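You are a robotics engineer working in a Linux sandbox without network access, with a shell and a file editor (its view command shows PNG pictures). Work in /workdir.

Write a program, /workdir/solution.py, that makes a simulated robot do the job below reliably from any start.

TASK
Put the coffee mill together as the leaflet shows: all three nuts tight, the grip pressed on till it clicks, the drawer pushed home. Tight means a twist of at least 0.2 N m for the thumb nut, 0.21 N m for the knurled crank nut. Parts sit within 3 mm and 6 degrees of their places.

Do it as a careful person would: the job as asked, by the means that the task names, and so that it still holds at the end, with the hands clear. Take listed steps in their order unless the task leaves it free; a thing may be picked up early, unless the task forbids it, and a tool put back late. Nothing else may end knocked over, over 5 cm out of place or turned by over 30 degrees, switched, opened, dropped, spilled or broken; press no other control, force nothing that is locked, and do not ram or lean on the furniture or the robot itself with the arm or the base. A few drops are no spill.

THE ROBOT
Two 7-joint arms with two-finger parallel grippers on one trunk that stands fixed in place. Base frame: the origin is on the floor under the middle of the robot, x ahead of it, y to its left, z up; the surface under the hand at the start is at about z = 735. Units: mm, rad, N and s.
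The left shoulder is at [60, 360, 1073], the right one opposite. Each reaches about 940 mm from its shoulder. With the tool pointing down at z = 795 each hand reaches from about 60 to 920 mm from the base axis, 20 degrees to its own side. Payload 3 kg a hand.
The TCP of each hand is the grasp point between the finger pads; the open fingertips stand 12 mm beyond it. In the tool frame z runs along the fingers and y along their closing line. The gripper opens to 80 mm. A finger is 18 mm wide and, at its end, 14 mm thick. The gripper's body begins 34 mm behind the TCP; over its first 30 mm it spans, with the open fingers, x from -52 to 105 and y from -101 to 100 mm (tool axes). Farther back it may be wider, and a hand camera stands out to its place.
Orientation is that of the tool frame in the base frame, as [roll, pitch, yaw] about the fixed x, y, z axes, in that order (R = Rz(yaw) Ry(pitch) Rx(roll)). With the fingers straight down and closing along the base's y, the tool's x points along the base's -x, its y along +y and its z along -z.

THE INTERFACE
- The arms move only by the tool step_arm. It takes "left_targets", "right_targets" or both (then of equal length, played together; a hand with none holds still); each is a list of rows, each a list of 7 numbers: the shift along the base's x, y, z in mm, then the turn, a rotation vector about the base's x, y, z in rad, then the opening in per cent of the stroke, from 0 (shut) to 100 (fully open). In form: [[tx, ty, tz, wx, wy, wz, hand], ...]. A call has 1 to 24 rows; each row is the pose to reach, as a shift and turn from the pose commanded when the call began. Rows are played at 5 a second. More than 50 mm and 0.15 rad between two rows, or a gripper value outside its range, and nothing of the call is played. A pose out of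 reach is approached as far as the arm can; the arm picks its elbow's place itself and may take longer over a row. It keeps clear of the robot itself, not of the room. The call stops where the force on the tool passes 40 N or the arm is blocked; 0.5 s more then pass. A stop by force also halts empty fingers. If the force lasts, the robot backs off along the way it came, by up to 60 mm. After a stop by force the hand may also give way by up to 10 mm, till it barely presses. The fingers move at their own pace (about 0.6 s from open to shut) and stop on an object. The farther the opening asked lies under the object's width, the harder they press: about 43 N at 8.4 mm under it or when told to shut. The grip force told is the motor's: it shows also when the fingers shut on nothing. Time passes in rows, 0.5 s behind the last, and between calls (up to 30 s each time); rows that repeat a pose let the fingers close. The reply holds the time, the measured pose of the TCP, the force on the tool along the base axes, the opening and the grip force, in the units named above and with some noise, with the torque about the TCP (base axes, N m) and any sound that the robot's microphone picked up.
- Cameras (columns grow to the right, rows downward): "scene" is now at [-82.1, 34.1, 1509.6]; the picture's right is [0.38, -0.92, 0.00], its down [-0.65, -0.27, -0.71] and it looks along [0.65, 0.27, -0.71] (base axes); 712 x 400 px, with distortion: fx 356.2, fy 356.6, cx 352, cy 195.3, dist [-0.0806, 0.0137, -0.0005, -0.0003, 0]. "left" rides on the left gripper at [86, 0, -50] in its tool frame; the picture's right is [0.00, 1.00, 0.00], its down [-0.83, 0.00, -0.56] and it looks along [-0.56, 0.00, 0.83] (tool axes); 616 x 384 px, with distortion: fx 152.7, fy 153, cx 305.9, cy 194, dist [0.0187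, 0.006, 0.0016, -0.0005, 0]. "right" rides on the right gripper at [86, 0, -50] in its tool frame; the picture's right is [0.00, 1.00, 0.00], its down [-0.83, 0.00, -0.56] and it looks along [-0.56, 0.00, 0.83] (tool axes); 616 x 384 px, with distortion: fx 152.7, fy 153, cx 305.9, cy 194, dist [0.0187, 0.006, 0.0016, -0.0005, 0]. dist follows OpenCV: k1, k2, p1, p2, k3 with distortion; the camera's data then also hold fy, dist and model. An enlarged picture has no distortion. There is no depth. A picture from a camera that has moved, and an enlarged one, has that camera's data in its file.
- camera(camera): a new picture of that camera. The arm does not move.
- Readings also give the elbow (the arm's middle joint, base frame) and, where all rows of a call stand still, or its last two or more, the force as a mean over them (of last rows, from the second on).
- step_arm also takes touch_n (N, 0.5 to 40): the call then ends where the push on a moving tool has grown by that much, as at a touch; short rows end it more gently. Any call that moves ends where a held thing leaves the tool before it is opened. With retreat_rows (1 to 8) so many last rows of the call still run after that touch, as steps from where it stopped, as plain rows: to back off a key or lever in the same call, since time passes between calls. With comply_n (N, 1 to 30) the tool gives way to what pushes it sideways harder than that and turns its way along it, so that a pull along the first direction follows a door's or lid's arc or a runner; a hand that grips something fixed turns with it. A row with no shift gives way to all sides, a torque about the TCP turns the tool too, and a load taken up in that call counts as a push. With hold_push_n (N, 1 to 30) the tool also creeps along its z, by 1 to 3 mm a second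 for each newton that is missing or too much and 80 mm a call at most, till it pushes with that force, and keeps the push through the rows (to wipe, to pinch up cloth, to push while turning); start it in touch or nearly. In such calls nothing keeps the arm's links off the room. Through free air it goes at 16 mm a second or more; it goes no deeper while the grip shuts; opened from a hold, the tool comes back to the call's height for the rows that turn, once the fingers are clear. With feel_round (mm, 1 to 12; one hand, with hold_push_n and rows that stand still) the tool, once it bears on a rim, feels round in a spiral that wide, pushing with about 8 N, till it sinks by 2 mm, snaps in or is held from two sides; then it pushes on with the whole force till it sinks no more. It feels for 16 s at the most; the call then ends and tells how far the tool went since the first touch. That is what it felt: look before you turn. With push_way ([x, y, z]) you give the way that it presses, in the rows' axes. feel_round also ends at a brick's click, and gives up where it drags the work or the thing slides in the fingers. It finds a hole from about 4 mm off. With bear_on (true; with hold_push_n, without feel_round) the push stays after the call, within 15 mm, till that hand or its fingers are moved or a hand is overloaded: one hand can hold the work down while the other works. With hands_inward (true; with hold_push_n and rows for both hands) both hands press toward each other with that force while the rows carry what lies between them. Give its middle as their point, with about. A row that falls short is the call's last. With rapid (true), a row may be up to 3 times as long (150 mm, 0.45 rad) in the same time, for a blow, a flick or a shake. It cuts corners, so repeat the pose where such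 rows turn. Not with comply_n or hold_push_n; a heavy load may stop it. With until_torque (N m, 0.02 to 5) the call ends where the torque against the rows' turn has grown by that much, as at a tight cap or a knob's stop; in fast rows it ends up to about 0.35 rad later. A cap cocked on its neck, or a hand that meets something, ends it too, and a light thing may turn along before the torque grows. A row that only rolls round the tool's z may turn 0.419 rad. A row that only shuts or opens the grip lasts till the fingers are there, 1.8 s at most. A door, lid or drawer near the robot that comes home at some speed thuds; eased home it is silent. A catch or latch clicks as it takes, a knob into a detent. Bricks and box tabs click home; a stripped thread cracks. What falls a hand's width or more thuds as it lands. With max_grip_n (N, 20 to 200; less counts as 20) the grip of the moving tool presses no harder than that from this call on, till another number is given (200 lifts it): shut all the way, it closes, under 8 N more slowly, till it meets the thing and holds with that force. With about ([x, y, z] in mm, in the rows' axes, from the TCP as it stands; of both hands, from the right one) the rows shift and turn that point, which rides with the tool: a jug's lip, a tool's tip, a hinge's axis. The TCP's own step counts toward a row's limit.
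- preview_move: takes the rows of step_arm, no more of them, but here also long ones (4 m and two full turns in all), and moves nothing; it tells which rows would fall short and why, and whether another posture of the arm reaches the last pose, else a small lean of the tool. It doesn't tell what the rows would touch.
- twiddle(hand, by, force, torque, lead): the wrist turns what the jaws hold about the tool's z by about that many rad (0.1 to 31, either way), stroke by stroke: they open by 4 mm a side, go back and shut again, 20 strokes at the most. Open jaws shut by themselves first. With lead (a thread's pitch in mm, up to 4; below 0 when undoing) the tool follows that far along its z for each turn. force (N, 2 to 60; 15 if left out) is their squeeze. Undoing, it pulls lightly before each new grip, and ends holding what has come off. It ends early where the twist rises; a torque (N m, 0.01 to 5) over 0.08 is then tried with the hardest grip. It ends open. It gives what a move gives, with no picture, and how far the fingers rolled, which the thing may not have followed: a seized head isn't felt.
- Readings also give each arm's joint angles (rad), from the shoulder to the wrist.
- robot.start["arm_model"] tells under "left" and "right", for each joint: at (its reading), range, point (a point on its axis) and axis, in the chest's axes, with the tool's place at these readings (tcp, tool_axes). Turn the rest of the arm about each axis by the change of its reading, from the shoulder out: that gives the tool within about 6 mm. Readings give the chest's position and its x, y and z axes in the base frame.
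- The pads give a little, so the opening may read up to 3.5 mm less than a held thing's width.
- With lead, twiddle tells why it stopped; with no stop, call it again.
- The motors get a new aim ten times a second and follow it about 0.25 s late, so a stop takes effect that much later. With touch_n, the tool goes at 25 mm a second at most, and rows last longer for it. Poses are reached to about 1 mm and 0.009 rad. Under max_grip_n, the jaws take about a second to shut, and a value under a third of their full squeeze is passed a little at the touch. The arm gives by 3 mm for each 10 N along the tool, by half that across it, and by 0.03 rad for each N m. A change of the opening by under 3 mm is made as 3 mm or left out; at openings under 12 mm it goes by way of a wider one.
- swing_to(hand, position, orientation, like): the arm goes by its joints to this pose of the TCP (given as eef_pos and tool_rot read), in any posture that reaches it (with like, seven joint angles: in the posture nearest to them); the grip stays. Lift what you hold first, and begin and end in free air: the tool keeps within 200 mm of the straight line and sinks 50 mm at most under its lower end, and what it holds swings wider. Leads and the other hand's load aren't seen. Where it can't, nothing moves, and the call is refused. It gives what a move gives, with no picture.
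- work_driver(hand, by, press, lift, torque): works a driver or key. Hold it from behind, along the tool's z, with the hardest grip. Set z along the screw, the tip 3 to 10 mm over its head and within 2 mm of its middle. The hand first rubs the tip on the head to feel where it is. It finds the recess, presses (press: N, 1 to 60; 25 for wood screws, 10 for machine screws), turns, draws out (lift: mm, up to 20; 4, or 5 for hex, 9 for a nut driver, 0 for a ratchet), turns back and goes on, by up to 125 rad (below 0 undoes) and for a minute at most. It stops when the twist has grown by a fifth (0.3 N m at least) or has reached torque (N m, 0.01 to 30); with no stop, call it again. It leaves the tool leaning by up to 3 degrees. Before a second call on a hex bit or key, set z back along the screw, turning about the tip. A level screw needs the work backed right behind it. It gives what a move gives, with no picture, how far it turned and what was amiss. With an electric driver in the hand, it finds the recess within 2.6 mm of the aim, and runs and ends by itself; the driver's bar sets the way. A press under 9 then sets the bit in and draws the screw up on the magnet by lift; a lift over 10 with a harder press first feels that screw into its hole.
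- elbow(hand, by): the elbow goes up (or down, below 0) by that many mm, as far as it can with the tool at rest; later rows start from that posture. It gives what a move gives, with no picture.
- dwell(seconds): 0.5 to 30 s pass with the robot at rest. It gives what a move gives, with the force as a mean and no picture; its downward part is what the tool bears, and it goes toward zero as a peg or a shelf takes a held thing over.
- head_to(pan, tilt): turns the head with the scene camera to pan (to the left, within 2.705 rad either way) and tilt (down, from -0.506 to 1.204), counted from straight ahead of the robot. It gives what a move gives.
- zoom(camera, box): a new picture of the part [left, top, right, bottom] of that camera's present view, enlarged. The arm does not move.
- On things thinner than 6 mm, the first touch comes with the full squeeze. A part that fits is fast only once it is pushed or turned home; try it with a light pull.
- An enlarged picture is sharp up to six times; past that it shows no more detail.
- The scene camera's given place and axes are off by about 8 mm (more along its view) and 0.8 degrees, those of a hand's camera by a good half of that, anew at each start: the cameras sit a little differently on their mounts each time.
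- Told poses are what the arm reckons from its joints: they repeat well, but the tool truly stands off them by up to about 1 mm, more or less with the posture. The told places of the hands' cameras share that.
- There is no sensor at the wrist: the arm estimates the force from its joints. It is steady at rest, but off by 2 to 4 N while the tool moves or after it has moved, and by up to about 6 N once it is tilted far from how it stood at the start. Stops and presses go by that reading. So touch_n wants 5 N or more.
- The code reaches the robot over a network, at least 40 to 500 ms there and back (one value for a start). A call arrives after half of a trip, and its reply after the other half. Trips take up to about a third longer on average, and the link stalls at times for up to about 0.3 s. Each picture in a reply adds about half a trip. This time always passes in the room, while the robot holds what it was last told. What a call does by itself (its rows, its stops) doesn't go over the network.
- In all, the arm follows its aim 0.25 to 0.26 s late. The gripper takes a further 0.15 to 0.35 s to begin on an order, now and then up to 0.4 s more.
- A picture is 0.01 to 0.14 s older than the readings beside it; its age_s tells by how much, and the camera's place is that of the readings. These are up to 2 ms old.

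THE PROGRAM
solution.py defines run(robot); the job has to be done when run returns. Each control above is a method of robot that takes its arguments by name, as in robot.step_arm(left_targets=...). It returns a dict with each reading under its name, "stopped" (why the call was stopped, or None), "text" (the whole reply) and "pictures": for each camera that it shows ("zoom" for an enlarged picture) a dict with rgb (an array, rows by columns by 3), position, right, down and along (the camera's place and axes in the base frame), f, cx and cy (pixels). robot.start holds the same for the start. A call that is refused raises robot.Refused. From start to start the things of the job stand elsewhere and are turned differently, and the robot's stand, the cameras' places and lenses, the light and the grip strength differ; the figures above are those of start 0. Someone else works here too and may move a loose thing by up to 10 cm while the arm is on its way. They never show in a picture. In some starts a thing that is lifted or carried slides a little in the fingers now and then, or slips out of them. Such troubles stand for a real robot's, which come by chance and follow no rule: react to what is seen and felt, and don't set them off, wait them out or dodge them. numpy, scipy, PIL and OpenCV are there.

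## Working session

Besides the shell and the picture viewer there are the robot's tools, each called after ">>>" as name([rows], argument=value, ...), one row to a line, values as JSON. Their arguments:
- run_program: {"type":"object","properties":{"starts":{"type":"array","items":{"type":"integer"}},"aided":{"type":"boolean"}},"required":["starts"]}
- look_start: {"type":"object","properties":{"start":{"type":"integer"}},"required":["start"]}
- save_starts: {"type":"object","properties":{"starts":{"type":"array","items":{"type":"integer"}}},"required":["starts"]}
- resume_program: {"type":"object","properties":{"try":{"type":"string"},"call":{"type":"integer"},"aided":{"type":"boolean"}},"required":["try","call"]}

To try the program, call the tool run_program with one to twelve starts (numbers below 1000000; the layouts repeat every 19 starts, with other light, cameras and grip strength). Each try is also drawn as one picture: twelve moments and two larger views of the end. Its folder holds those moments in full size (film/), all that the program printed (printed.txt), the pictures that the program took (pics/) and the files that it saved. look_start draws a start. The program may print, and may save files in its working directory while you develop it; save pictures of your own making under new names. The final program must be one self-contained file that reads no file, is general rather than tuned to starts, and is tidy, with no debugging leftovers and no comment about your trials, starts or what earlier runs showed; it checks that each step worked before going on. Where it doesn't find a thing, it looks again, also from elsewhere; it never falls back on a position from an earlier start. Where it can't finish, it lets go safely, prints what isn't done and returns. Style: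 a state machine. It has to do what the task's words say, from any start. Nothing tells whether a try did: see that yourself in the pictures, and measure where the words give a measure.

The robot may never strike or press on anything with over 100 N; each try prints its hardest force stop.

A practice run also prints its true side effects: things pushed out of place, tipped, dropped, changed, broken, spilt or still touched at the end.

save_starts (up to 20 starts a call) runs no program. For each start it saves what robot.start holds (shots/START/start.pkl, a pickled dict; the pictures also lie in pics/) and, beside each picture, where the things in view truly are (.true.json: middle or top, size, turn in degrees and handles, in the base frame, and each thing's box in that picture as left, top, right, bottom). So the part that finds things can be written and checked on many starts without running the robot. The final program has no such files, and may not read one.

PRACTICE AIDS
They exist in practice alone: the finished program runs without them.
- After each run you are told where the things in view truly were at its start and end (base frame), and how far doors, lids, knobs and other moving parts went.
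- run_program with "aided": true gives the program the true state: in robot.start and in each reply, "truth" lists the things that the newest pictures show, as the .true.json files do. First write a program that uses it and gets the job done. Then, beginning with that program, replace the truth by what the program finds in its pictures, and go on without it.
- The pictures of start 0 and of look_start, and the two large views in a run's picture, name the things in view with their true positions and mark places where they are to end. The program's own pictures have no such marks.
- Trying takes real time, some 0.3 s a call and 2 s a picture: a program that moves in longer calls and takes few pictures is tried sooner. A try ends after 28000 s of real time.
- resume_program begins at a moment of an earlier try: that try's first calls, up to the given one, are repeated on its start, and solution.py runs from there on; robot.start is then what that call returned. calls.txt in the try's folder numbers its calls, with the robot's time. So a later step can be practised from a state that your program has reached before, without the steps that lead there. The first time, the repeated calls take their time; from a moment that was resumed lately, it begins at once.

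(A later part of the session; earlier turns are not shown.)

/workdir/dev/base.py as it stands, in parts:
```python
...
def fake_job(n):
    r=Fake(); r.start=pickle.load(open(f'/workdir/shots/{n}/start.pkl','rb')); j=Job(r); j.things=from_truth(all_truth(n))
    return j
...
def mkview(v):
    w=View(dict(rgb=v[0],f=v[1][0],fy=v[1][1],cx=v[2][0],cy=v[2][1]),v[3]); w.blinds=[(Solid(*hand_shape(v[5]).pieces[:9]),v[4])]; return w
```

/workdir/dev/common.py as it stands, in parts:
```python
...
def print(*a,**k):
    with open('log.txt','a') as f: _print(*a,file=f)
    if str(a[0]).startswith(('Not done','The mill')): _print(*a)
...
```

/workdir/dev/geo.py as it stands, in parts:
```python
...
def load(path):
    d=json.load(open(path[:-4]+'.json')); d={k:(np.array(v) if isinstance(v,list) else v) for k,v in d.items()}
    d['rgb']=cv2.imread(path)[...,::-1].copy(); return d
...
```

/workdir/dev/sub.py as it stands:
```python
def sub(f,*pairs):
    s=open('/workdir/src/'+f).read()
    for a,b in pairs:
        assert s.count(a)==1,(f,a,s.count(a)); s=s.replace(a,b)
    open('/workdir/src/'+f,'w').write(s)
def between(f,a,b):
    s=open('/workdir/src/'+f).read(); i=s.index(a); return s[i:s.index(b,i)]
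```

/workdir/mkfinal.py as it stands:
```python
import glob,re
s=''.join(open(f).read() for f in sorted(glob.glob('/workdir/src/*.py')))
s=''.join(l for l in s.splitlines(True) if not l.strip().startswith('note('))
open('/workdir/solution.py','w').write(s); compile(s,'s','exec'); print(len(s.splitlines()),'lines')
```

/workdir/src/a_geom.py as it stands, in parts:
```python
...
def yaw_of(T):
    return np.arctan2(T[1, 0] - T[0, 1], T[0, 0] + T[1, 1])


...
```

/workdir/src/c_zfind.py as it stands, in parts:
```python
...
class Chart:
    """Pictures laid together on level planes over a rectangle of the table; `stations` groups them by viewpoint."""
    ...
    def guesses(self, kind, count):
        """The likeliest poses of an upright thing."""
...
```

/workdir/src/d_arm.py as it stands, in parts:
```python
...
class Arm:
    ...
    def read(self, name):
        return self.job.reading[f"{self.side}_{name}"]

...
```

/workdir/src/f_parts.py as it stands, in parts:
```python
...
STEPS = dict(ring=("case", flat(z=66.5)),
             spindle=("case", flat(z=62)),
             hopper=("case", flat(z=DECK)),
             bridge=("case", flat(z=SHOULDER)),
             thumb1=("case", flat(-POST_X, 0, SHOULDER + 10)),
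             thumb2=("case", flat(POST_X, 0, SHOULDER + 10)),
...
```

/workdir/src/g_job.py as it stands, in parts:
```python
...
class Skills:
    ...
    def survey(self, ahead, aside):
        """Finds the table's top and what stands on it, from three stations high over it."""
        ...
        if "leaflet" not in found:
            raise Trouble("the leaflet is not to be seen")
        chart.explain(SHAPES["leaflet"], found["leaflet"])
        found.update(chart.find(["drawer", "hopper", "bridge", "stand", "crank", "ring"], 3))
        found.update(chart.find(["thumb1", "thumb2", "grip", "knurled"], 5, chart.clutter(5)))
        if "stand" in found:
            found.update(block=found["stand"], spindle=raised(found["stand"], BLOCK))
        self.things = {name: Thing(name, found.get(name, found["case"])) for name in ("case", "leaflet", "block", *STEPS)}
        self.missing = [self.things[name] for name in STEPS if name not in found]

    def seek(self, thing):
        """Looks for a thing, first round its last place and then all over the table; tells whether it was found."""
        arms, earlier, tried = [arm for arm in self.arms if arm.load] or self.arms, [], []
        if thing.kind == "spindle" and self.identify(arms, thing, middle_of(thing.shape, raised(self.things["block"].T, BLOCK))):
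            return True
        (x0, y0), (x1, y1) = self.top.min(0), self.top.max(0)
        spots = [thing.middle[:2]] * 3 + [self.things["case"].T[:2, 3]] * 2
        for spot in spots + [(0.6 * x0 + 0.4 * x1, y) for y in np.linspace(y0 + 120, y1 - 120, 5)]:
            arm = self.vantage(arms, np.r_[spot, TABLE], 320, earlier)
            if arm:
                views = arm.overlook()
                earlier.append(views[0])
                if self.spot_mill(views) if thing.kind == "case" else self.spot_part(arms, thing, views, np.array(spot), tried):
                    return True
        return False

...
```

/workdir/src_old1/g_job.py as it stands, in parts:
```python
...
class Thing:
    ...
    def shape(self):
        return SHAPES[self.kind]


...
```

```bash
cd /workdir && grep " find " runs/062_start36/log.txt | cut -c1-150; echo; grep " find " runs/053_start36/log.txt | cut -c1-150; cat src/c_zfind.py | sed -n 1,200p
```

```text
   [27] find case 0.66 True [ 663.93 -116.81  734.18] yaw 164.55 tilt [ 0.02 -0.06]
   [27] find leaflet 0.43 True [ 859.03 -270.66  734.5 ] yaw -93.77 tilt [-0.  0.]
   [27] find bridge 0.89 True [535.78  17.79 734.47] yaw 0.70 tilt [-0.01  0.01]
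   [27] find hopper 0.86 True [ 568.63 -474.44  734.43] yaw 0.00 tilt [-0.01  0.01]
   [27] find ring 0.69 True [ 512.62 -172.6   734.42] yaw 69.21 tilt [0.   0.01]
   [27] find stand 0.63 True [ 713.49 -340.11  734.46] yaw 35.45 tilt [0.03 0.  ]
   [27] find drawer 0.61 True [ 822.42 -560.75  734.38] yaw 174.10 tilt [ 0.   -0.01]
   [27] find knurled 0.87 True [ 490.6  -612.11  734.49] yaw 0.00 tilt [0. 0.]
   [27] find grip 0.85 True [ 565.25 -648.29  734.49] yaw 0.00 tilt [-0.  0.]
   [27] find thumb 0.77 True [ 610.34 -782.21  734.49] yaw 0.00 tilt [0. 0.]
   [27] find thumb 0.76 True [ 612.36 -385.09  734.5 ] yaw -0.00 tilt [-0.  0.]

   [27] find case 0.65 True [ 663.98 -116.58  734.22] yaw 164.59 tilt [ 0.04 -0.06]
   [27] find leaflet 0.42 True [ 859.49 -270.76  734.51] yaw -93.73 tilt [-0. -0.]
   [27] find bridge 0.89 True [535.78  17.99 734.46] yaw 0.72 tilt [-0.01  0.01]
   [27] find hopper 0.86 True [ 569.11 -474.25  734.43] yaw 0.00 tilt [-0.  0.]
   [27] find ring 0.69 True [ 512.69 -172.53  734.42] yaw 69.24 tilt [0.01 0.01]
   [27] find stand 0.64 True [ 714.08 -340.06  734.48] yaw 35.08 tilt [0.01 0.01]
   [27] find drawer 0.61 True [ 823.1  -560.79  734.37] yaw 173.97 tilt [ 0.   -0.01]
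   [27] find crank 0.56 True [ 743.49 -448.06  734.51] yaw -93.36 tilt [-0. -0.]
   [27] find knurled 0.87 True [ 489.99 -611.61  734.48] yaw 0.00 tilt [ 0. -0.]
   [27] find grip 0.85 True [ 565.03 -647.82  734.48] yaw 0.00 tilt [-0.  0.]
   [27] find thumb 0.77 True [ 610.58 -782.08  734.49] yaw 0.00 tilt [0. 0.]
   [27] find thumb 0.76 True [ 612.61 -385.03  734.5 ] yaw -0.00 tilt [-0.  0.]


# ---------------------------------------------------------------- finding things on the table

# The heights of each thing's level edges, and the angle after which it looks the same again.
LEVELS = dict(leaflet=(0, 88), case=(DECK,), drawer=(37.5,), hopper=(45,), bridge=(10,), stand=(BLOCK,),
              crank=(10,), ring=(27,), thumb=(BLOCK,), grip=(24.6,), knurled=(16,))
PERIODS = dict(leaflet=2 * PI, case=PI, drawer=2 * PI, bridge=PI, stand=PI / 2, crank=2 * PI, ring=PI, spindle=PI / 2)
# Bounds on how much lighter, redder and yellower than the table round it a small part looks (logarithms).
TINTS = dict(thumb=((-1.4, -0.15, 0.02), (0.3, 0.24, 3)), knurled=((-5, -1, -1), (-0.4, 0.1, 0.18)),
             grip=((-1.3, 0.08, 0.18), (-0.1, 0.6, 0.8)), ring=((-5, -1, -1), (-0.2, 0.2, 0.25)),
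             bridge=((-5, -1, -1), (-0.15, 0.05, 0.06)), crank=((-5, -1, -1), (1, 0.18, 0.25)))
# The likeness in two views from which on a part counts as recognised.
SURE = dict(ring=0.38, spindle=0.33, hopper=0.5, bridge=0.52, thumb=0.42, crank=0.37, knurled=0.4, grip=0.42, drawer=0.45)
# The tilt at which a round part lies on its side.
LYING = dict(ring=PI / 2, spindle=1.65, hopper=1.15, thumb=PI / 2, knurled=PI / 2, grip=1.33)
# The faces, by the ways they point, on which any other part may come to lie.
FACES = dict(bridge=((0, 1, 0),), crank=((0, 1, 0), (0, -1, 0), (0, 0, 1)), drawer=((1, 0, 0), (-1, 0, 0), (0, 1, 0), (0, 0, 1)))
ON_TABLE = (5, 5, 0.5, 0.003, 0.003, 0.1)
TIPPED = (5, 5, 0.7, 0.04, 0.04, 0.1)
LEANING = (5, 5, 1.5, 0.15, 0.15, 0.15)
CAMERA_PLAY = (0.25, 0.25, 0.25, 0.001, 0.001, 0.001)
XY = np.eye(3)[:2]


def kind_of(name):
    return name.rstrip("12")


def heading_of(T):
    return np.arctan2(T[1, 0], T[0, 0])


def tipped(T):
    return tilt_of(T) > 0.6


def grounded(shape, T, level=0.0):
    return raised(T, level - apply(T, shape.skin)[:, 2].min())


def middle_of(shape, T):
    return apply(T, shape.ends.mean(0))


def spins(kind, T):
    """The turns to try for a part whose round body does not show its heading."""
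    return [about(T, (0, 0, a)) for a in np.arange(0, PERIODS[kind] if kind in ("ring", "spindle") else 0.01, 0.1)]


def settle(shape, T, views, reaches=(8, 5, 4, 3, 2.5)):
    """Refines the pose of a thing that rests on something level."""
    return refine(shape, T, views, TIPPED if tipped(T) else ON_TABLE, pose(middle_of(shape, T)), reaches)


class Chart:
    """Pictures laid together on level planes over a rectangle of the table; `stations` groups them by viewpoint."""

    CELL = 2.0

    def __init__(self, stations, low, high):
        self.stations, self.views, self.fields = stations, sum(stations, []), {}
        self.cells = np.dstack(np.meshgrid(*[np.arange(a, b, self.CELL) for a, b in zip(low, high)], [TABLE]))
        self.allowed = np.ones(self.cells.shape[:2], bool)

    def table_top(self):
        """The corners of the table's top, as far as it is seen: it lies between the sharpest steps in lightness."""
        light = np.max([sample(view.image, view.project(self.cells)).sum(2) for view in self.views], 0)
        dim, ends = 0.4 * np.median(light), []
        light[light == 0] = dim
        for strip, places in ((light.T, self.cells[0, :, 0]), (light[:, :light.shape[1] // 2], self.cells[:, 0, 1])):
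            profile = np.pad(np.percentile(strip, 70, 1), 3, constant_values=dim)
            steps, half = profile[6:] - profile[:-6], len(places) // 2
            ends.append((places[steps[:half].argmax()] + 10, places[half + steps[half:].argmin()] - 10))
        return np.array(list(product(*ends)))[[0, 1, 3, 2]]

    def explain(self, shape, T):
        """Takes a known thing out of the pictures, and its place out of the search."""
        self.fields = {}
        self.allowed &= inside_by(cv2.convexHull(apply(T, shape.skin)[:, :2].astype(np.float32))[:, 0], self.cells) < -5
        for view in self.views:
            view.blinds.append((shape, T))

    def field(self, level):
        if level not in self.fields:
            size = 2 * np.array(self.cells.shape[1::-1])
            total, count = np.zeros((*size[::-1], 2), np.float32), np.full((*size[::-1], 1), 1e-3, np.float32)
            corner = self.cells[0, 0] + (-self.CELL / 4, -self.CELL / 4, level)
            plane = np.array([(self.CELL / 2, 0, 0, 0), (0, self.CELL / 2, 0, 0), (*corner, 1)]).T
            for view in self.views:
                image = cv2.warpPerspective(np.dstack([view.rgb, view.unhidden()]), view.matrix @ plane, size,
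                                            flags=cv2.INTER_LINEAR | cv2.WARP_INVERSE_MAP)
                seen = cv2.erode(image[..., 3], np.ones((9, 9)))
                x, y, w, h = cv2.boundingRect(seen)
                part = np.s_[y:y + h, x:x + w]
                if w:
                    total[part] += edge_field(image[part][..., :3], 1.4) * seen[part][..., None]
                    count[part] += seen[part][..., None]
            self.fields[level] = cv2.resize(cv2.GaussianBlur(total / count, (0, 0), 1.2), size // 2, interpolation=cv2.INTER_AREA)
        return self.fields[level]

    def match(self, edges, level):
        """For each cell, how well the edges at one level of a part that stands there agree with the pictures."""
        edges = edges[abs(edges[:, 2] - level) < 2.3]
        spots = np.round(edges[:, :2] / self.CELL).astype(int)
        half = abs(spots).max(0)
        stencil = np.zeros((*(2 * half[::-1] + 1), 2), np.float32)
        np.add.at(stencil, tuple((spots + half).T[::-1]), -doubled(edges[:, 3:5]) / len(edges))
        return sum(cv2.filter2D(self.field(level)[..., k], -1, stencil[..., k], borderType=cv2.BORDER_CONSTANT) for k in (0, 1))

    def peaks(self, score, apart, count):
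        score, found = np.where(self.allowed, score, 0), []
        while len(found) < count and score.max() > 0:
            found.append(np.unravel_index(score.argmax(), score.shape))
            score[np.linalg.norm(self.cells - self.cells[found[-1]], axis=2) < apart] = 0
        return found

    def clutter(self, count):
        """The places with the most edges that no known thing explains."""
        density = cv2.GaussianBlur(np.linalg.norm(self.field(8), axis=2) * self.allowed, (0, 0), 5)
        return [self.cells[at] for at in self.peaks(density - 0.07, 35, count)]

    def guesses(self, kind, count):
        """The likeliest poses of an upright thing."""
        shape = SHAPES[kind]
        edges = shape.outline(np.array([0, 0, 1e4]), 1.0)
        edges = edges[abs(edges[:, 5]) < 0.1]
        yaws = np.arange(0, 1e-3 if kind == "ring" else PERIODS.get(kind, 1e-3), 3.6 / abs(shape.ends[:, :2]).max())
        best, turn = np.zeros((2, *self.allowed.shape))
        for yaw in yaws[np.sin(yaws) < -0.6] if kind == "leaflet" else yaws:
            score = np.prod([self.match(carry(flat(yaw=yaw), edges), level).clip(0) for level in LEVELS[kind]], 0)
            turn, best = np.where(score > best, yaw, turn), np.maximum(best, score)
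        return [flat(*self.cells[at], turn[at]) for at in self.peaks(best, min(6 + 0.6 * shape.ends[1, 0], 30), count)]

    def fit(self, kind, T):
        """The likeness and the pose of an upright thing near a guess, from the station that shows it best."""
        shape, fits = SHAPES[kind], [(0.0, T)]
        turns = spins(kind, T)
        if kind == "leaflet":
            T = search(shape, T, self.views, T[:3, :2].T * [[1], [0.1]], 110, 3)[0]
        for station in self.stations:
            views = [view for view in station if view.inside(view.project(apply(T, shape.skin))).mean() > 0.1]
            if views:
                found = settle(shape, search(shape, T, views, XY, 8, 1, turns)[0], views, (4, 3, 2.5))[0]
                fits.append((likeness(shape, found, views) * tinted(kind, found, views), found))
        return max(fits, key=lambda fit: fit[0])

    def find(self, names, count, spots=()):
        """The names and poses of upright things, also tried at these spots; the best fits take their places first."""
        names, found = list(names), []
        fits = [(*self.fit(kind, T), kind) for kind in dict.fromkeys(map(kind_of, names))
                for T in self.guesses(kind, count) + [flat(*spot) for spot in spots]]
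        for score, T, kind in sorted(fits, key=lambda fit: -fit[0]):
            name = next((name for name in names if kind_of(name) == kind), None)
            free = self.allowed.flat[np.linalg.norm(self.cells - middle_of(SHAPES[kind], T), axis=2).argmin()]
            if name and free and score > (0.33 if kind == "leaflet" else 0.5):
                note(f"find {kind} {score:.2f} True", T)
                names.remove(name)
                found.append((name, T))
                self.explain(SHAPES[kind], T)
        return found


def likeness(shape, T, views):
    """The mean agreement of a thing's outline with the pictures' edges; a mere glimpse counts for less."""
    total, count = 0, len(shape.outline(apply(inv(T), views[0].T[:3, 3]), 2.0))
    seen = 0
    for view in views:
        E = view.outline(shape, T, 2.0)
        if len(E):
            total, seen = total + agreement(view, carry(T, E), np.zeros((1, 3)), 1)[0], seen + len(E)
    return total / max(seen, 0.7 * count)


def laid_on(shape, down):
    """The turn in which a thing comes to rest if it is set down with this direction of it pointing down."""
    planes = ConvexHull(shape.skin - shape.skin.mean(0)).equations
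    for _ in range(20):
        down = planes[(planes[:, :3] @ down / -planes[:, 3]).argmax(), :3]
    return rot(unit(np.cross(down, (1e-6, 0, -1))) * np.arccos(np.clip(-down[2], -1, 1)))


def resting_poses(kind, leaning=False):
    """The ways in which a part may rest by itself, or lean on something, with its middle over the origin."""
    shape = SHAPES[kind]
    if leaning and kind in LYING:
        tilts = (0.25, 0.45, 0.7, 1.0, 1.3, 1.5, 1.8) if kind == "spindle" else (0.4, 0.8, 1.2, 1.9, 2.3, 2.7)
        turns = [rot((0, tilt, 0)) for tilt in tilts]
    elif leaning:
        turns = [rot(side * axis) for side in (-1, 1) for axis in np.diag((0.4, 0.22, 0))[:2]]
    elif kind in LYING:
        rolls = PI / 2 + np.linspace(-0.7, 0.7, 5) if kind == "ring" else [0]
        turns = [rot((0, LYING[kind], 0)) @ rot((0, 0, roll)) for roll in rolls] + [np.eye(3), rot((PI, 0, 0))] * (kind != "spindle")
    else:
        turns = [np.eye(3)] + [laid_on(shape, face) for face in FACES[kind]]
    poses = [grounded(shape, pose(turn=turn) @ pose(-shape.ends.mean(0))) for turn in turns]
    return poses + [flat(z=BLOCK)] * (kind == "spindle" and not leaning)


def recognise(kind, spot, views, span, grain, leaning=False):
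```

```bash
cd /workdir && cat src/f_parts.py; sed -n 200,280p src/c_zfind.py; ls runs/062_start36 | head -50
```

```text
# ---------------------------------------------------------------- how each part is handled

def hold(x=0.0, y=0.0, z=0.0, yaw=0.0, pitch=0.0, roll=0.0):
    """A pose of the hand in a part's frame; the camera looks along `yaw`, and `pitch` lifts it."""
    return flat(x, y, z, yaw) @ pose(turn=rot((roll, 0, 0)) @ rot((0, pitch, 0))) @ DOWN


class Grasp(NamedTuple):
    T: np.ndarray
    width: float


class Handling(NamedTuple):
    grasps: list    # those with which the part can be fitted
    carries: list   # further ones, only to move it on the table
    turns: tuple    # the yaws at which it fits its seat
    rise: float     # this far over its seat it is clear of the mill
    drop: float     # this far over its seat it is guided, and may be let go
    deep: float     # the hand takes it down to this far over its seat


ROUND = np.arange(24) * PI / 12
ALONG, ACROSS = (0, PI), (-PI / 2, PI / 2)
PITCHES = (0, -0.45, 0.45, 0.8)


def grasps(width, places, yaws, pitches=(0,)):
    return [Grasp(hold(*place, yaw, pitch), width) for place, yaw, pitch in product(places, yaws, pitches)]


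HANDLING = dict(
    ring=Handling(grasps(42, [(0, 0, 21)], ROUND[abs(np.cos(ROUND)) > 0.7]),
                  grasps(42, [(0, 0, 27)], ROUND, PITCHES), ALONG, 19, 9, 6.5),
    spindle=Handling(grasps(11.5, [(0, 0, 90)], ROUND), [], ROUND[::6], 44, 3.5, -1),
    hopper=Handling([Grasp(flat(yaw=yaw) @ hold(0, side * 42.6, 44.5, 0, 0.5, -side * 0.35), 4.5)
                     for yaw in ROUND for side in (-1, 1)], [], ROUND, 105, 4, 1),
    bridge=Handling(grasps(21.4, [(0, 0, 15)], ALONG),
                    grasps(21.4, [(x, 0, 15) for x in (-37, 0, 37)], ALONG, PITCHES), ALONG, 60, 14, 7.5),
    thumb=Handling(grasps(26.3, [(0, 0, 16)], ROUND), grasps(26.3, [(0, 0, 16)], ROUND, PITCHES[1:]), ROUND, 15, 7.5, 4.5),
    crank=Handling(grasps(22, [(0, 0, 14.5)], [0]),
                   grasps(22, [(0, 0, 15)], ALONG, PITCHES) + grasps(13, [(x, 0, 15) for x in (30, 60)], ALONG, PITCHES)
                   + grasps(7, [(CRANK_ARM, 0, 26)], ROUND[::2], PITCHES), (0,), 29, 4.5, 0.5),
    knurled=Handling(grasps(29.2, [(0, 0, 16)], ROUND), grasps(29.2, [(0, 0, 16)], ROUND, PITCHES[1:]), ROUND, 18, 10.5, 7),
    grip=Handling(grasps(31.4, [(0, 0, 26)], ROUND, PITCHES[:3]), grasps(31.4, [(0, 0, 24)], ROUND, PITCHES[3:]), ROUND, 23, 14, 10),
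    drawer=Handling(grasps(56.6, [(0, 12, 30)], [PI / 2], (-0.2, -0.35)) + grasps(56.6, [(0, 12, 30)], [-PI / 2], (0.55, 0.65, 0.8)),
                    grasps(56.6, [(0, 12, 30), (0, 35, 30)], ACROSS, PITCHES)
                    + grasps(3, [(-26.8, 30, 33), (26.8, 30, 33)], ACROSS, PITCHES[:3])
                    + grasps(3.4, [(0, 89.7, 33)], ALONG, PITCHES[:3]), (0,), 0, 0, 0))

# Where along its axis a round part that has tipped over is gripped, and its width there.
WAISTS = dict(ring=((29,), 42), spindle=((38, 62, 84), 11.5), hopper=((4,), 58), thumb=((16,), 26.3),
              knurled=((16,), 29.2), grip=((24,), 31))

# The leaflet's steps in their order: each part's name, what it sits on, and where.
STEPS = dict(ring=("case", flat(z=66.5)),
             spindle=("case", flat(z=62)),
             hopper=("case", flat(z=DECK)),
             bridge=("case", flat(z=SHOULDER)),
             thumb1=("case", flat(-POST_X, 0, SHOULDER + 10)),
             thumb2=("case", flat(POST_X, 0, SHOULDER + 10)),
             crank=("spindle", flat(z=94.5)),
             knurled=("spindle", flat(z=106.4)),
             grip=("crank", flat(CRANK_ARM, 0, 9)),
             drawer=("case", flat(0, -WALL, FLOOR)))
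# How far the heading of a part is varied where it catches on its way down.
SWAY = dict(ring=0.006, bridge=0.008, crank=0.04)
DRAWER_CLEAR, DRAWER_HELD = 108.0, 58.0
KNOB = (0, -28.6, 20.6)
PLINTH = Box(*SHAPES["case"].ends.T)


class Thing:
    def __init__(self, name, T):
        self.name, self.kind, self.T = name, kind_of(name), T
        self.shape, self.handling = SHAPES[self.kind], HANDLING.get(self.kind)
        self.radius = np.linalg.norm(np.ptp(self.shape.ends, axis=0)) / 2
        self.held = self.width = self.share = None
        self.on_mill = self.done = name == "case"
        self.sighted = False

    @property
    def middle(self):
        return middle_of(self.shape, self.T)

    @property
    def cloud(self):
        return apply(self.T, self.shape.skin)

    def set_on_table(self, tilted):
        """The thing's pose with its middle over the origin, at the table's height."""
        turn = pose(turn=self.T[:3, :3] if tilted else None)
        return grounded(self.shape, turn @ pose(-self.shape.ends.mean(0)), TABLE)

    def turning_grasps(self):
        """Grasps of a tipped part about whose level closing line the hand can turn it up."""
        (heights, width), axis = WAISTS.get(self.kind, ((), 0)), self.T[:3, 2]
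        yaws = ROUND[::2] if axis[2] < -0.7 else np.arctan2(axis[1], axis[0]) + np.array(ALONG)
        if self.kind == "hopper" and axis[2] > -0.7:
            return []
        if self.kind == "crank" and abs(axis[2]) < 0.3:
            pin = apply(self.T, (CRANK_ARM, 0, 20))
            return [Grasp(inv(self.T) @ hold(*pin[:2], TABLE + 14, yaw), 8) for yaw in yaws]
        points = np.maximum(self.T[:3, 3] + np.outer(heights, axis), (-np.inf, -np.inf, TABLE + 17))
        return [Grasp(inv(self.T) @ hold(*point, yaw, pitch), width) for point, yaw, pitch in product(points, yaws, PITCHES)]
def recognise(kind, spot, views, span, grain, leaning=False):
    """The likeness and the pose of a part near a spot, for each way it may rest or lean there; the best come first."""
    shape, fits = SHAPES[kind], []
    views = [view for view in views if view.inside(view.project(spot), -20)]
    for rest in resting_poses(kind, leaning) if views else ():
        period = 2 * PI if abs(rest[2, 2]) < 0.999 else PERIODS.get(kind, 1e-3)
        step = min(1.5 * grain / abs(apply(rest, shape.skin)[:, :2]).max(), 0.25)
        turns = [about(flat(*spot), (0, 0, yaw)) for yaw in np.arange(0, period, step)]
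        for start in search(shape, flat(*spot) @ rest, views, XY, span, grain, turns)[:2]:
            T = refine(shape, start, views, LEANING, pose(middle_of(shape, start)))[0] if leaning else settle(shape, start, views)[0]
            fits.append((likeness(shape, T, views) * tinted(kind, T, views), T))
            note(f"recognise {kind} {fits[-1][0]:.2f} {likeness(shape, T, views):.2f} {tint(kind, T, views)} lean {np.degrees(tilt_of(T)):.0f}", T)
    return sorted(fits, key=lambda fit: -fit[0])


def confirm(kind, guesses, first, second):
    """The likeness and the pose of the guess from one view that a view from another side bears out best."""
    shape, views, fits = SHAPES[kind], [first, second], []
    for T in guesses:
        ray = unit(first.T[:3, 3] - middle_of(shape, T))
        start = search(shape, pose(7 * ray) @ T, [second], (ray, 0 * ray), 12, 1)[0]
        free = refine(shape, start, views, (3, 3, 3, 0.15, 0.15, 0.15), pose(middle_of(shape, start)))[0]
        sunk = max(0, TABLE - 2 - apply(free, shape.skin)[:, 2].min())
        level = [flat(*middle_of(shape, free)[:2], TABLE, heading_of(free) - heading_of(rest)) @ rest
                 for rest in resting_poses(kind) if abs(rest[2, 2]) > 0.97 and abs(T[2, 2]) > 0.9]
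        lying = [(settle(shape, grounded(shape, free, TABLE), views)[0], 0.05)] if sunk and tipped(free) else []
        for found, doubt in [(free, 0.05 + sunk / 15)] + lying + [(settle(shape, rest, views)[0], 0) for rest in level]:
            alone = [refine(shape, found, [view], CAMERA_PLAY, reaches=(6, 3))[0] for view in views]
            fits.append((min(likeness(shape, seen, [view]) for seen, view in zip(alone, views)) - doubt, found))
            note(f"confirm {kind} {fits[-1][0]:.2f} {doubt} lean {np.degrees(tilt_of(found)):.0f}", found)
    return max(fits, key=lambda fit: (fit[0] - 0.25) * sum(len(view.outline(shape, fit[1], 1.0)) for view in views))


def facing(case, stations):
    """The case's pose, turned round if its label and the drawer's opening prove to lie on its other side."""
    lines = [((x, -WALL, 15), (x, -WALL, 47)) for x in (-29.6, 29.6)] + [((x, -WALL, FLOOR), (x, -30, FLOOR)) for x in (-29.6, 29.6)]
    lines += [((-30, -57.8, z), (30, -57.8, z)) for z in (60, 73)] + [((x, -57.8, 60), (x, -57.8, 73)) for x in (-30, 30)]
    shape, marks, vote = SHAPES["case"], np.vstack([segment(*line, 1.5) for line in lines]), 0
    for views in stations:
        square = unit(apply(inv(case), views[0].T[:3, 3]) - (0, 0, 45))[1]
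        T, share = settle(shape, search(shape, case @ flat(yaw=PI * (square > 0)), views, XY, 8, 1)[0], views)
        E = carry(T, marks[~shape.hides(marks[:, :3] - (0, 0.3, 0), apply(inv(T), views[0].T[:3, 3]))])
        for view in views if share > 0.5 and abs(square) > 0.35 else ():
            seen = E[view.inside(view.project(E[:, :3]))]
            if len(seen):
                vote -= square * (agreement(view, seen, np.zeros((1, 3)), 1)[0] - 0.22 * len(seen))
    if abs(vote) < 6:
        raise Trouble("the case's front cannot be told from its back")
    return case if vote > 0 else case @ flat(yaw=PI)


def colour(P, views):
    """The median colour of the pictures at these points, as logarithms of lightness, redness and yellowness."""
    pixels = np.vstack([np.ones((1, 3))] + [sample(view.image, view.project(P)[None])[0][view.inside(view.project(P))] for view in views])
    red, green, blue = np.log(pixels + 5).T
    return np.median([(red + green + blue) / 3, red - green, green - blue], 1)


def tint(kind, T, views):
    shape = SHAPES[kind]
    middle = middle_of(shape, T)
    ring = [(*middle[:2] + 42 * rot((0, 0, a))[0, :2], apply(T, shape.skin)[:, 2].min()) for a in np.arange(0, 2 * PI, 0.1)]
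    return colour(middle + 0.8 * (apply(T, shape.skin) - middle), views) - colour(np.array(ring), views)


def tinted(kind, T, views):
    """Whether what lies at a pose has the colour of that part."""
    if kind not in TINTS:
        return True
    low, high = TINTS[kind]
    found = tint(kind, T, views)
    return bool((found > low).all() and (found < high).all())


def inside_by(corners, P):
    """How far points lie inside a convex polygon."""
    along = unit(np.roll(corners, -1, 0) - corners)
    inward = np.c_[-along[:, 1], along[:, 0]]
    inward *= np.sign(((corners.mean(0) - corners) * inward).sum(1))[:, None]
    return (P[..., :2] @ inward.T - (corners * inward).sum(1)).min(-1)
calls.txt
f033_crank.pkl
f036_crank.pkl
f039_crank.pkl
f042_crank.pkl
f046_crank.pkl
f051_crank.pkl
f054_crank.pkl
f056_crank.pkl
f059_crank.pkl
f063_crank.pkl
f067_crank.pkl
f073_crank.pkl
f076_crank.pkl
f079_crank.pkl
f082_crank.pkl
f087_crank.pkl
f090_crank.pkl
f093_crank.pkl
f096_crank.pkl
f098_crank.pkl
f104_crank.pkl
f107_crank.pkl
f110_crank.pkl
f113_crank.pkl
f115_crank.pkl
f121_crank.pkl
f124_crank.pkl
f127_crank.pkl
f129_crank.pkl
f132_crank.pkl
f134_crank.pkl
f139_crank.pkl
f142_crank.pkl
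f144_crank.pkl
f147_ring.pkl
f149_ring.pkl
f152_ring.pkl
f154_ring.pkl
f157_ring.pkl
f158_x.pkl
f175_ring.pkl
f178_x.pkl
f179_ring.pkl
f181_spindle.pkl
f187_spindle.pkl
f189_spindle.pkl
f191_spindle.pkl
f193_spindle.pkl
f196_spindle.pkl
```

```bash
cd /workdir && ls runs/062_start36/pics | head -30; ls dev; python3 - <<'EOF'
import pickle,numpy as np
from PIL import Image
c,v,b,_=pickle.load(open('/workdir/runs/062_start36/survey.pkl','rb'))
print(len(v),v[0][0].shape)
P=np.array([742,-488,745,1.]); ims=[]
for rgb,f,ce,T,A,w in v:
    p=np.linalg.inv(T)@P; u=np.array(ce)+f*p[:2]/p[2]
    if 0<u[0]<rgb.shape[1] and 0<u[1]<rgb.shape[0]:
        ims.append(Image.fromarray(rgb).crop((u[0]-110,u[1]-110,u[0]+110,u[1]+110)).resize((440,440)))
print(len(ims))
M=Image.new('RGB',(440*len(ims),440))
for i,im in enumerate(ims): M.paste(im,(440*i,0))
M.save('/tmp/c36.png')
EOF
```

```text
000_left.json
000_left.png
000_right.json
000_right.png
000_scene.json
000_scene.png
002_zoom.json
002_zoom.png
003_zoom.json
003_zoom.png
004_zoom.json
004_zoom.png
005_zoom.json
005_zoom.png
006_zoom.json
006_zoom.png
007_zoom.json
007_zoom.png
008_zoom.json
008_zoom.png
009_zoom.json
009_zoom.png
010_zoom.json
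010_zoom.png
014_zoom.json
014_zoom.png
015_zoom.json
015_zoom.png
016_zoom.json
016_zoom.png
N
aid.py
base.py
bundle.py
casefront.pkl
common.py
drop.py
drop2.py
dropstat.py
e1.py
e10.py
e11.py
e12.py
e13.py
e14.py
e15.py
e16.py
e17.py
e18.py
e19.py
e2.py
e3.py
e4.py
e5.py
e6.py
e7.py
e8.py
e9.py
e_back.py
e_back2.py
e_crank.py
e_cycle.py
e_cycle2.py
e_elbow.py
e_help.py
e_meas.py
e_meas2.py
e_meas3.py
e_r2.py
e_ratchet.py
e_stop.py
e_stop2.py
e_truth.py
eng.py
fitdims.py
found0.pkl
found1.pkl
found10.pkl
found11.pkl
found12.pkl
found13.pkl
found14.pkl
found15.pkl
found16.pkl
found17.pkl
found18.pkl
found2.pkl
found3.pkl
found4.pkl
found5.pkl
found6.pkl
found7.pkl
found8.pkl
found9.pkl
geo.py
got0.pkl
got1.pkl
got10.pkl
got11.pkl
got12.pkl
got13.pkl
got14.pkl
got15.pkl
got16.pkl
got17.pkl
got18.pkl
got2.pkl
got3.pkl
got4.pkl
got5.pkl
got6.pkl
got7.pkl
got8.pkl
got9.pkl
grid.py
lib0.py
meas.py
s1.py
sub.py
t_case.py
t_case2.py
t_case3.py
t_crank.py
t_drawer.py
t_end.py
t_face.py
t_find.py
t_helper.py
t_ident.py
t_ident2.py
t_leaf.py
t_lean.py
t_path.py
t_plan.py
t_plan2.py
t_plan3.py
t_rec.py
t_reg.py
t_show.py
t_spot.py
t_spot2.py
t_swivel.py
t_tint.py
t_tip.py
t_tip2.py
t_tip3.py
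t_tip4.py
t_top.py
trace.py
tri.py
12 (385, 616, 3)
3
```

View /tmp/c36.png

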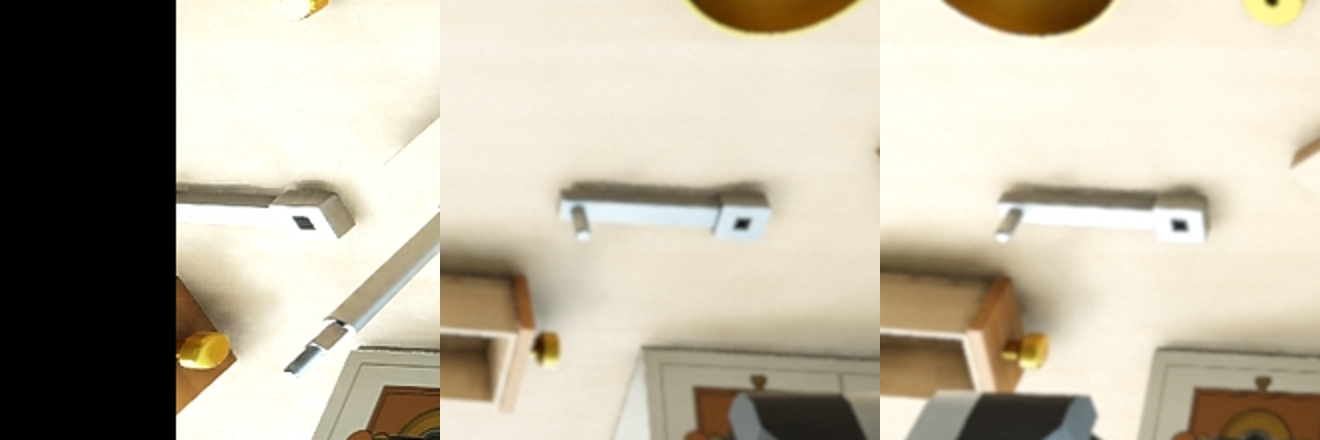

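```bash
cd /workdir && cat dev/t_find.py | head -50; cat dev/common.py | head -70
```

```text
exec(open('/workdir/dev/bundle.py').read())
import glob
LOG=[]
def note(tag,T): LOG.append((tag,T))
def load(n):
    mid,views,back,cal=pickle.load(open(glob.glob(f'/workdir/runs/0[12][90]_start{n}/survey.pkl')[0],'rb'))
    vs=[mkview(v) for v in views]
    return mid,[vs[k:k+4] for k in (0,4,8)],[[mkview(v)] for v in back]
def offline_survey(n):
    mid,st,back=load(n); j=fake_job(n); st=iter(st); back=iter(back)
    for a in j.arms: a.move=lambda *a,**k:None; a.calibrated=True; a.overlook=lambda:next(st); a.zoom=lambda *a:next(back)[0]
    j.survey(480,0); return j
if __name__=='__main__':
  for n in map(int,sys.argv[1:]):
    LOG.clear(); t0=time.time(); j=offline_survey(n); tr=from_truth(all_truth(n))
    s=f'{n} '+' '.join(t.split()[1][:2]+t.split()[2][2:] for t,_ in LOG)+f' missing {[t.name for t in j.missing]} |'
    for k,t in j.things.items():
        if k=='leaflet': s+=f' le({t.T[0,3]:.0f},{t.T[1,3]:.0f},{np.degrees(yaw_of(t.T)):.0f})'; continue
        d,o=min(((np.linalg.norm(o.T[:2,3]-t.T[:2,3]),o) for o in tr.values() if o.kind==t.kind),key=lambda x:x[0])
        e=abs(np.degrees(wrap(yaw_of(t.T)-yaw_of(o.T),2*PI if k=='case' else PERIODS.get(k,1e-3))))
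        if d>5 or e>4: s+=f' {k} d{d:.0f} e{e:.0f}'
    pickle.dump(({k:t.T for k,t in j.things.items()},j.top),open(f'/workdir/dev/got{n}.pkl','wb'))
    print(s,f'{time.time()-t0:.0f}s',flush=True)


import pickle, os, time
np.set_printoptions(precision=2,suppress=True,linewidth=200)
_print=print
def print(*a,**k):
    with open('log.txt','a') as f: _print(*a,file=f)
    if str(a[0]).startswith(('Not done','The mill')): _print(*a)
def desc(T):
    return f'{T[:3,3].round(2)} yaw {np.degrees(yaw_of(T)):.2f} tilt {np.degrees(rotvec((flat(yaw=-yaw_of(T))@T)[:3,:3])[:2]).round(2)}'
NAMES=dict(case='coffee mill case',ring='ring burr',spindle='burr spindle',hopper='brass mill hopper',bridge='bearing bridge',crank='mill crank',drawer='wooden mill drawer',thumb='thumb nut',knurled='knurled crank nut',grip='crank grip',block='spindle block')
class D: n=0; job=None; truth=None; pics=True; fits=[]
def overlay(view,items,name,s=1.0):
    im=cv2.resize(view.rgb[...,::-1],None,fx=s,fy=s,interpolation=cv2.INTER_CUBIC)
    for shape,T in items:
        E=view.outline(shape,T,7/view.scale(T[:3,3]))
        for u in view.project(apply(T,E[:,:3])): cv2.circle(im,(int((u[0]+.5)*s*8-4),int((u[1]+.5)*s*8-4)),6,(255,0,255),-1,cv2.LINE_AA,3)
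    cv2.imwrite(f'o{D.n:03d}_{name}.jpg',im,[1,92])
_refine=refine
def refine(shape,T,views,spread,*a,**k):
    T2,q=_refine(shape,T,views,spread,*a,**k)
    if not D.job.things: return T2,q
    kind=next((k for k,s in SHAPES.items() if s is shape),'x')
    print(f'   [{D.n}] fit {kind} {desc(T2)} share {q:.2f} | moved {desc(inv(T)@T2)}')
    if D.pics: overlay(views[-1],[(shape,T2)],kind)
    v=views[-1]; pickle.dump((kind,v.rgb,v.f,v.centre,v.T,T2,D.job.reading),open(f'f{D.n:03d}_{kind}.pkl','wb'))
    return T2,q
_call=Skills.call
def call(s,name,**k):
    D.n+=1; D.job=s
    r=_call(s,name,**k)
    if r.get('truth'): D.truth=r['truth']
    if name not in('zoom','camera'):
        extra=[l for l in r['text'].split('\n') if not l.startswith(('t:','left_','right_','chest','head ','left joints','right joints','stops so far'))]
        if extra or r['stopped']: print("   !",D.n,name,str(extra or r["stopped"]).replace("the force on the tool changed by as much as was asked; the commanded pose now lies on the row's line, as far along as the tool got","TOUCH")[:260])
    return r
Skills.call=call
def show(a,tag=''):
    print(f'[{D.n}]',tag,'t',a.job.reading['t'],desc(a.T@DOWN),'F',a.force,'M',a.read('wrist_torque'),'w',a.width,a.read('grip_force'))
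def true(kind): return [(t['centre'],t['yaw'],t['tilt']) for t in D.truth if t['name']==NAMES[kind]]
def from_truth(things):
    out={}
    for kind,name in NAMES.items():
        for i,t in enumerate([t for t in things if t['name']==name]):
            T=flat(*t['centre'][:2],t['foot_top_z'][0]-.5+8*(kind=='spindle'),np.radians(t['yaw']))@flat(-39.7*(kind=='crank'),-31.3*(kind=='drawer'))
            nm=kind+(str(i+1) if kind=='thumb' else ''); out[nm]=Thing(nm,T)
    out['block']=Thing('block',raised(out['spindle'].T,-14))
    return out
def all_truth(n):
    import json
    best={}
    for c in('scene','left','right'):
        ts=json.load(open(f'/workdir/shots/{n%19}/pics/000_{c}.true.json'))['things']
        for t in ts: best[(t['name'],tuple(t['centre']))]=t
    return list(best.values())
def scene(j,P,rad,name):
    v=View(j.robot.start['pictures']['scene']); P=np.array(P,float); uv=v.project(P); h=max(30,rad*v.scale(P))
    uv=np.clip(uv,[h*1.78+1,h+1],[711-h*1.78,399-h])
    r=j.call('zoom',camera='scene',box=[float(x) for x in(uv[0]-h*1.78,uv[1]-h,uv[0]+h*1.78,uv[1]+h)])
    cv2.imwrite(f'o{D.n:03d}_{name}.jpg',r['pictures']['zoom']['rgb'][...,::-1])
def say(r): print('   TEXT',[l for l in r['text'].split('\n') if not l.startswith(('t:','left_','right_','chest','head ','left joints','right joints','stops so far'))],{k:v for k,v in r.items() if not k.startswith(('left_','right_','chest','head','text','truth','pictures'))})

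def note(tag,T): print(f'   [{D.n}] {tag}',desc(T))
def setup(robot,n):
    j=Job(robot); D.job=j; j.things=from_truth(all_truth(n)); j.scene_lens=View(robot.start['pictures']['scene'])
    found,top=pickle.load(open(f'/workdir/dev/got{n%19}.pkl','rb')); j.top=top
    z0=j.things['drawer'].T[2,3]
    for t in j.things.values(): t.T[2,3]+=734.5-z0
    j.things['leaflet']=Thing('leaflet',found['leaflet'])
    return j
```

```bash
cd /workdir && cat > /tmp/ed.py <<'EOF'
exec(open('dev/sub.py').read())
sub('g_job.py',
("""        self.missing = [self.things[name] for name in STEPS if name not in found]
""","""        self.missing = [self.things[name] for name in STEPS if name not in found]
        for part in self.missing:
            part.T = [*chart.guesses("stand" if part.kind == "spindle" else part.kind, 1), part.T][0]
"""),
("""        for spot in spots + [(0.6 * x0 + 0.4 * x1, y) for y in np.linspace(y0 + 120, y1 - 120, 5)]:
""","""        spots += [(x0 + 0.4 * (x1 - x0), y) for y in np.linspace(y0 + 120, y1 - 120, 5)]
        spots += [(x0 + 0.3 * (x1 - x0), y) for y in np.linspace(y1 - 240, y0 + 240, 4)]
        for spot in spots:
"""))
EOF
python3 /tmp/ed.py; cat dev/bundle.py; cat > /tmp/t36.py <<'EOF'
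import sys
sys.argv=sys.argv[:1]
exec(open('/workdir/dev/t_find.py').read())
c,v,b,_=pickle.load(open('/workdir/runs/062_start36/survey.pkl','rb'))
vs=[mkview(x) for x in v]; st=iter([vs[k:k+4] for k in (0,4,8)]); back=iter([[mkview(x)] for x in b])
j=fake_job(36)
for a in j.arms: a.move=lambda *a,**k:None; a.calibrated=True; a.overlook=lambda:next(st); a.zoom=lambda *a:next(back)[0]
_fit=Chart.fit
def fit(s,kind,T):
    r=_fit(s,kind,T)
    if kind=='crank': sys.stdout.write(f'{T[:3,3]} {np.degrees(yaw_of(T))} -> {r[0]} {r[1][:3,3]}\n')
    return r
Chart.fit=fit
j.survey(480,0)
for p in j.missing: sys.stdout.write(f'{p.name} {p.middle}\n')
EOF
cd /tmp && python3 /tmp/t36.py
```

```text
exec(open('/workdir/dev/base.py').read())
from scipy.spatial import cKDTree
from scipy.optimize import least_squares
def bundle(make,p0,groups,sig=None,rounds=(8,5,3,2.5),camsig=0.25,verbose=True):
    """groups: list of (views,T,spread). returns params, poses"""
    names=list(p0); p=np.array([p0[k] for k in names],float); pstart=p.copy()
    sig=np.array([(sig or {}).get(k,2.0) for k in names])
    Ts=[g[1] for g in groups]; X=[np.zeros(6) for g in groups]
    for reach in rounds:
      for it in range(2):
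        S=make(dict(zip(names,p))); Ss=[make(dict(zip(names,p+0.05*np.eye(len(p))[i]))) for i in range(len(p))]
        n=len(p)+6*len(groups); H=np.zeros((n,n)); g=np.zeros(n); shares=[]
        for gi,(views,T0,spread) in enumerate(groups):
            T=T0@nudge(X[gi])
            for v in views:
                gap=max(.5,4/v.scale(T[:3,3])); E=v.outline(S,T,gap)
                px,nm=v.across(carry(T,E)); off,con=v.seek(px,nm,reach)
                J=np.zeros((len(E),n)); eye=apply(inv(T),v.T[:3,3])
                for i,S2 in enumerate(Ss):
                    E2=S2.edges(eye,gap/2); k=cKDTree(np.c_[E2[:,:3],abs(E2[:,3:])*.5]).query(np.c_[E[:,:3],abs(E[:,3:])*.5])[1]
                    p2,n2=v.across(carry(T,E2[k])); d=p2-px
                    E1=S.edges(eye,gap/2) if i==0 else E1
                    if i==0:
                        k1=cKDTree(np.c_[E1[:,:3],abs(E1[:,3:])*.5]).query(np.c_[E[:,:3],abs(E[:,3:])*.5])[1]; p1,n1=v.across(carry(T,E1[k1])); base=((p1-px)*unit(nm+n1*np.sign((n1*nm).sum(1))[:,None])).sum(1)
                    J[:,i]=np.clip(((d*unit(nm+n2*np.sign((n2*nm).sum(1))[:,None])).sum(1)-base)/.05,-2*v.scale(T[:3,3]),2*v.scale(T[:3,3]))
                for i,d in enumerate(np.diag([1e-2]*3+[1e-4]*3)):
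                    J[:,len(p)+6*gi+i]=((v.project(apply(T0@nudge(X[gi]+d),E[:,:3]))-px)*nm).sum(1)/d.sum()
                w=con/(con+8)/(1+(off/max(.8,reach/2.5))**2)**2/4
                H+=J.T@(J*w[:,None]); g+=J.T@(w*off); shares.append(((abs(off)<1.2)&(con>4)).mean())
        pr=np.r_[sig,np.concatenate([np.array(g_[2],float) for g_ in groups])]**-2
        cur=np.r_[p-pstart,np.concatenate(X)]
        d=np.linalg.solve(H+np.diag(pr),g-pr*cur); p=p+d[:len(p)]
        X=[x+d[len(p)+6*i:len(p)+6*i+6] for i,x in enumerate(X)]
    sd=np.sqrt(np.diag(np.linalg.inv(H+np.diag(pr))))
    if verbose: print(' '.join(f'{k}={x:.2f}({s:.2f})' for k,x,s in zip(names,p,sd)),'\nshares',np.round(shares,2))
    return dict(zip(names,p)),[g[1]@nudge(x) for g,x in zip(groups,X)]
def tile(ims,cols):
    ims=ims+[ims[0]*0]*(-len(ims)%cols)
    return np.vstack([np.hstack(ims[i:i+cols]) for i in range(0,len(ims),cols)])
[ 726.   -441.91  734.5 ] -90.1635572377232 -> 0.34380027651786804 [ 728.02 -444.16  734.51]
[ 722.   -549.91  734.5 ] 86.89648156751288 -> 0.2997288107872009 [ 723.3  -553.29  734.49]
[ 726.   -519.91  734.5 ] 89.18323108244742 -> 0.36409568786621094 [ 725.95 -527.03  734.53]
crank [ 725.89 -481.56  748.  ]
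```

```bash
cd /workdir && python3 mkfinal.py && cp solution.py final_v2.py && cp -r src src_old9; python3 -m pyflakes solution.py 2>/dev/null; grep -nE "note\(|pickle|open\(|truth" solution.py; sed -n 1,40p solution.py; awk 'length>140' solution.py | wc -l
```

```text
2127 lines
"""Puts the coffee mill together in the leaflet's order.

The parts are found and measured by fitting their outlines to the hand cameras' pictures. A state machine
(`Job`, at the end) fetches, fits, fastens and checks one part after the other, and looks again for any
part that was moved or has left the fingers. Lengths are in mm, poses are 4 x 4 matrices in the base frame.
"""
from contextlib import suppress
from enum import Enum, auto
from functools import cached_property
from functools import partial
from itertools import product
from typing import NamedTuple

import cv2
import numpy as np
from numpy.linalg import inv
from scipy.spatial import ConvexHull, cKDTree
from scipy.spatial.transform import Rotation

PI = np.pi


class Trouble(Exception):
    """A step did not go as meant."""


# ---------------------------------------------------------------- poses

def rot(vector):
    return Rotation.from_rotvec(vector).as_matrix()


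def rotvec(matrix):
    return Rotation.from_matrix(matrix).as_rotvec()


def pose(place=(0, 0, 0), turn=None):
    T = np.eye(4)
    T[:3, 3] = place
    if turn is not None:
1
```

```bash
cd /workdir && python3 - <<'EOF'
exec(open('dev/sub.py').read())
sub('a_geom.py',("from functools import cached_property\nfrom functools import partial\n","from functools import cached_property, partial\n"))
EOF
python3 mkfinal.py && cp solution.py final_v2.py && rm -r src_old9 && cp -r src src_old9; python3 -c "
import importlib.util,sys
s=importlib.util.spec_from_file_location('s','/workdir/solution.py'); m=importlib.util.module_from_spec(s); s.loader.exec_module(m); print('ok',m.REFUSALS)"
```

```text
2126 lines
ok 10
```

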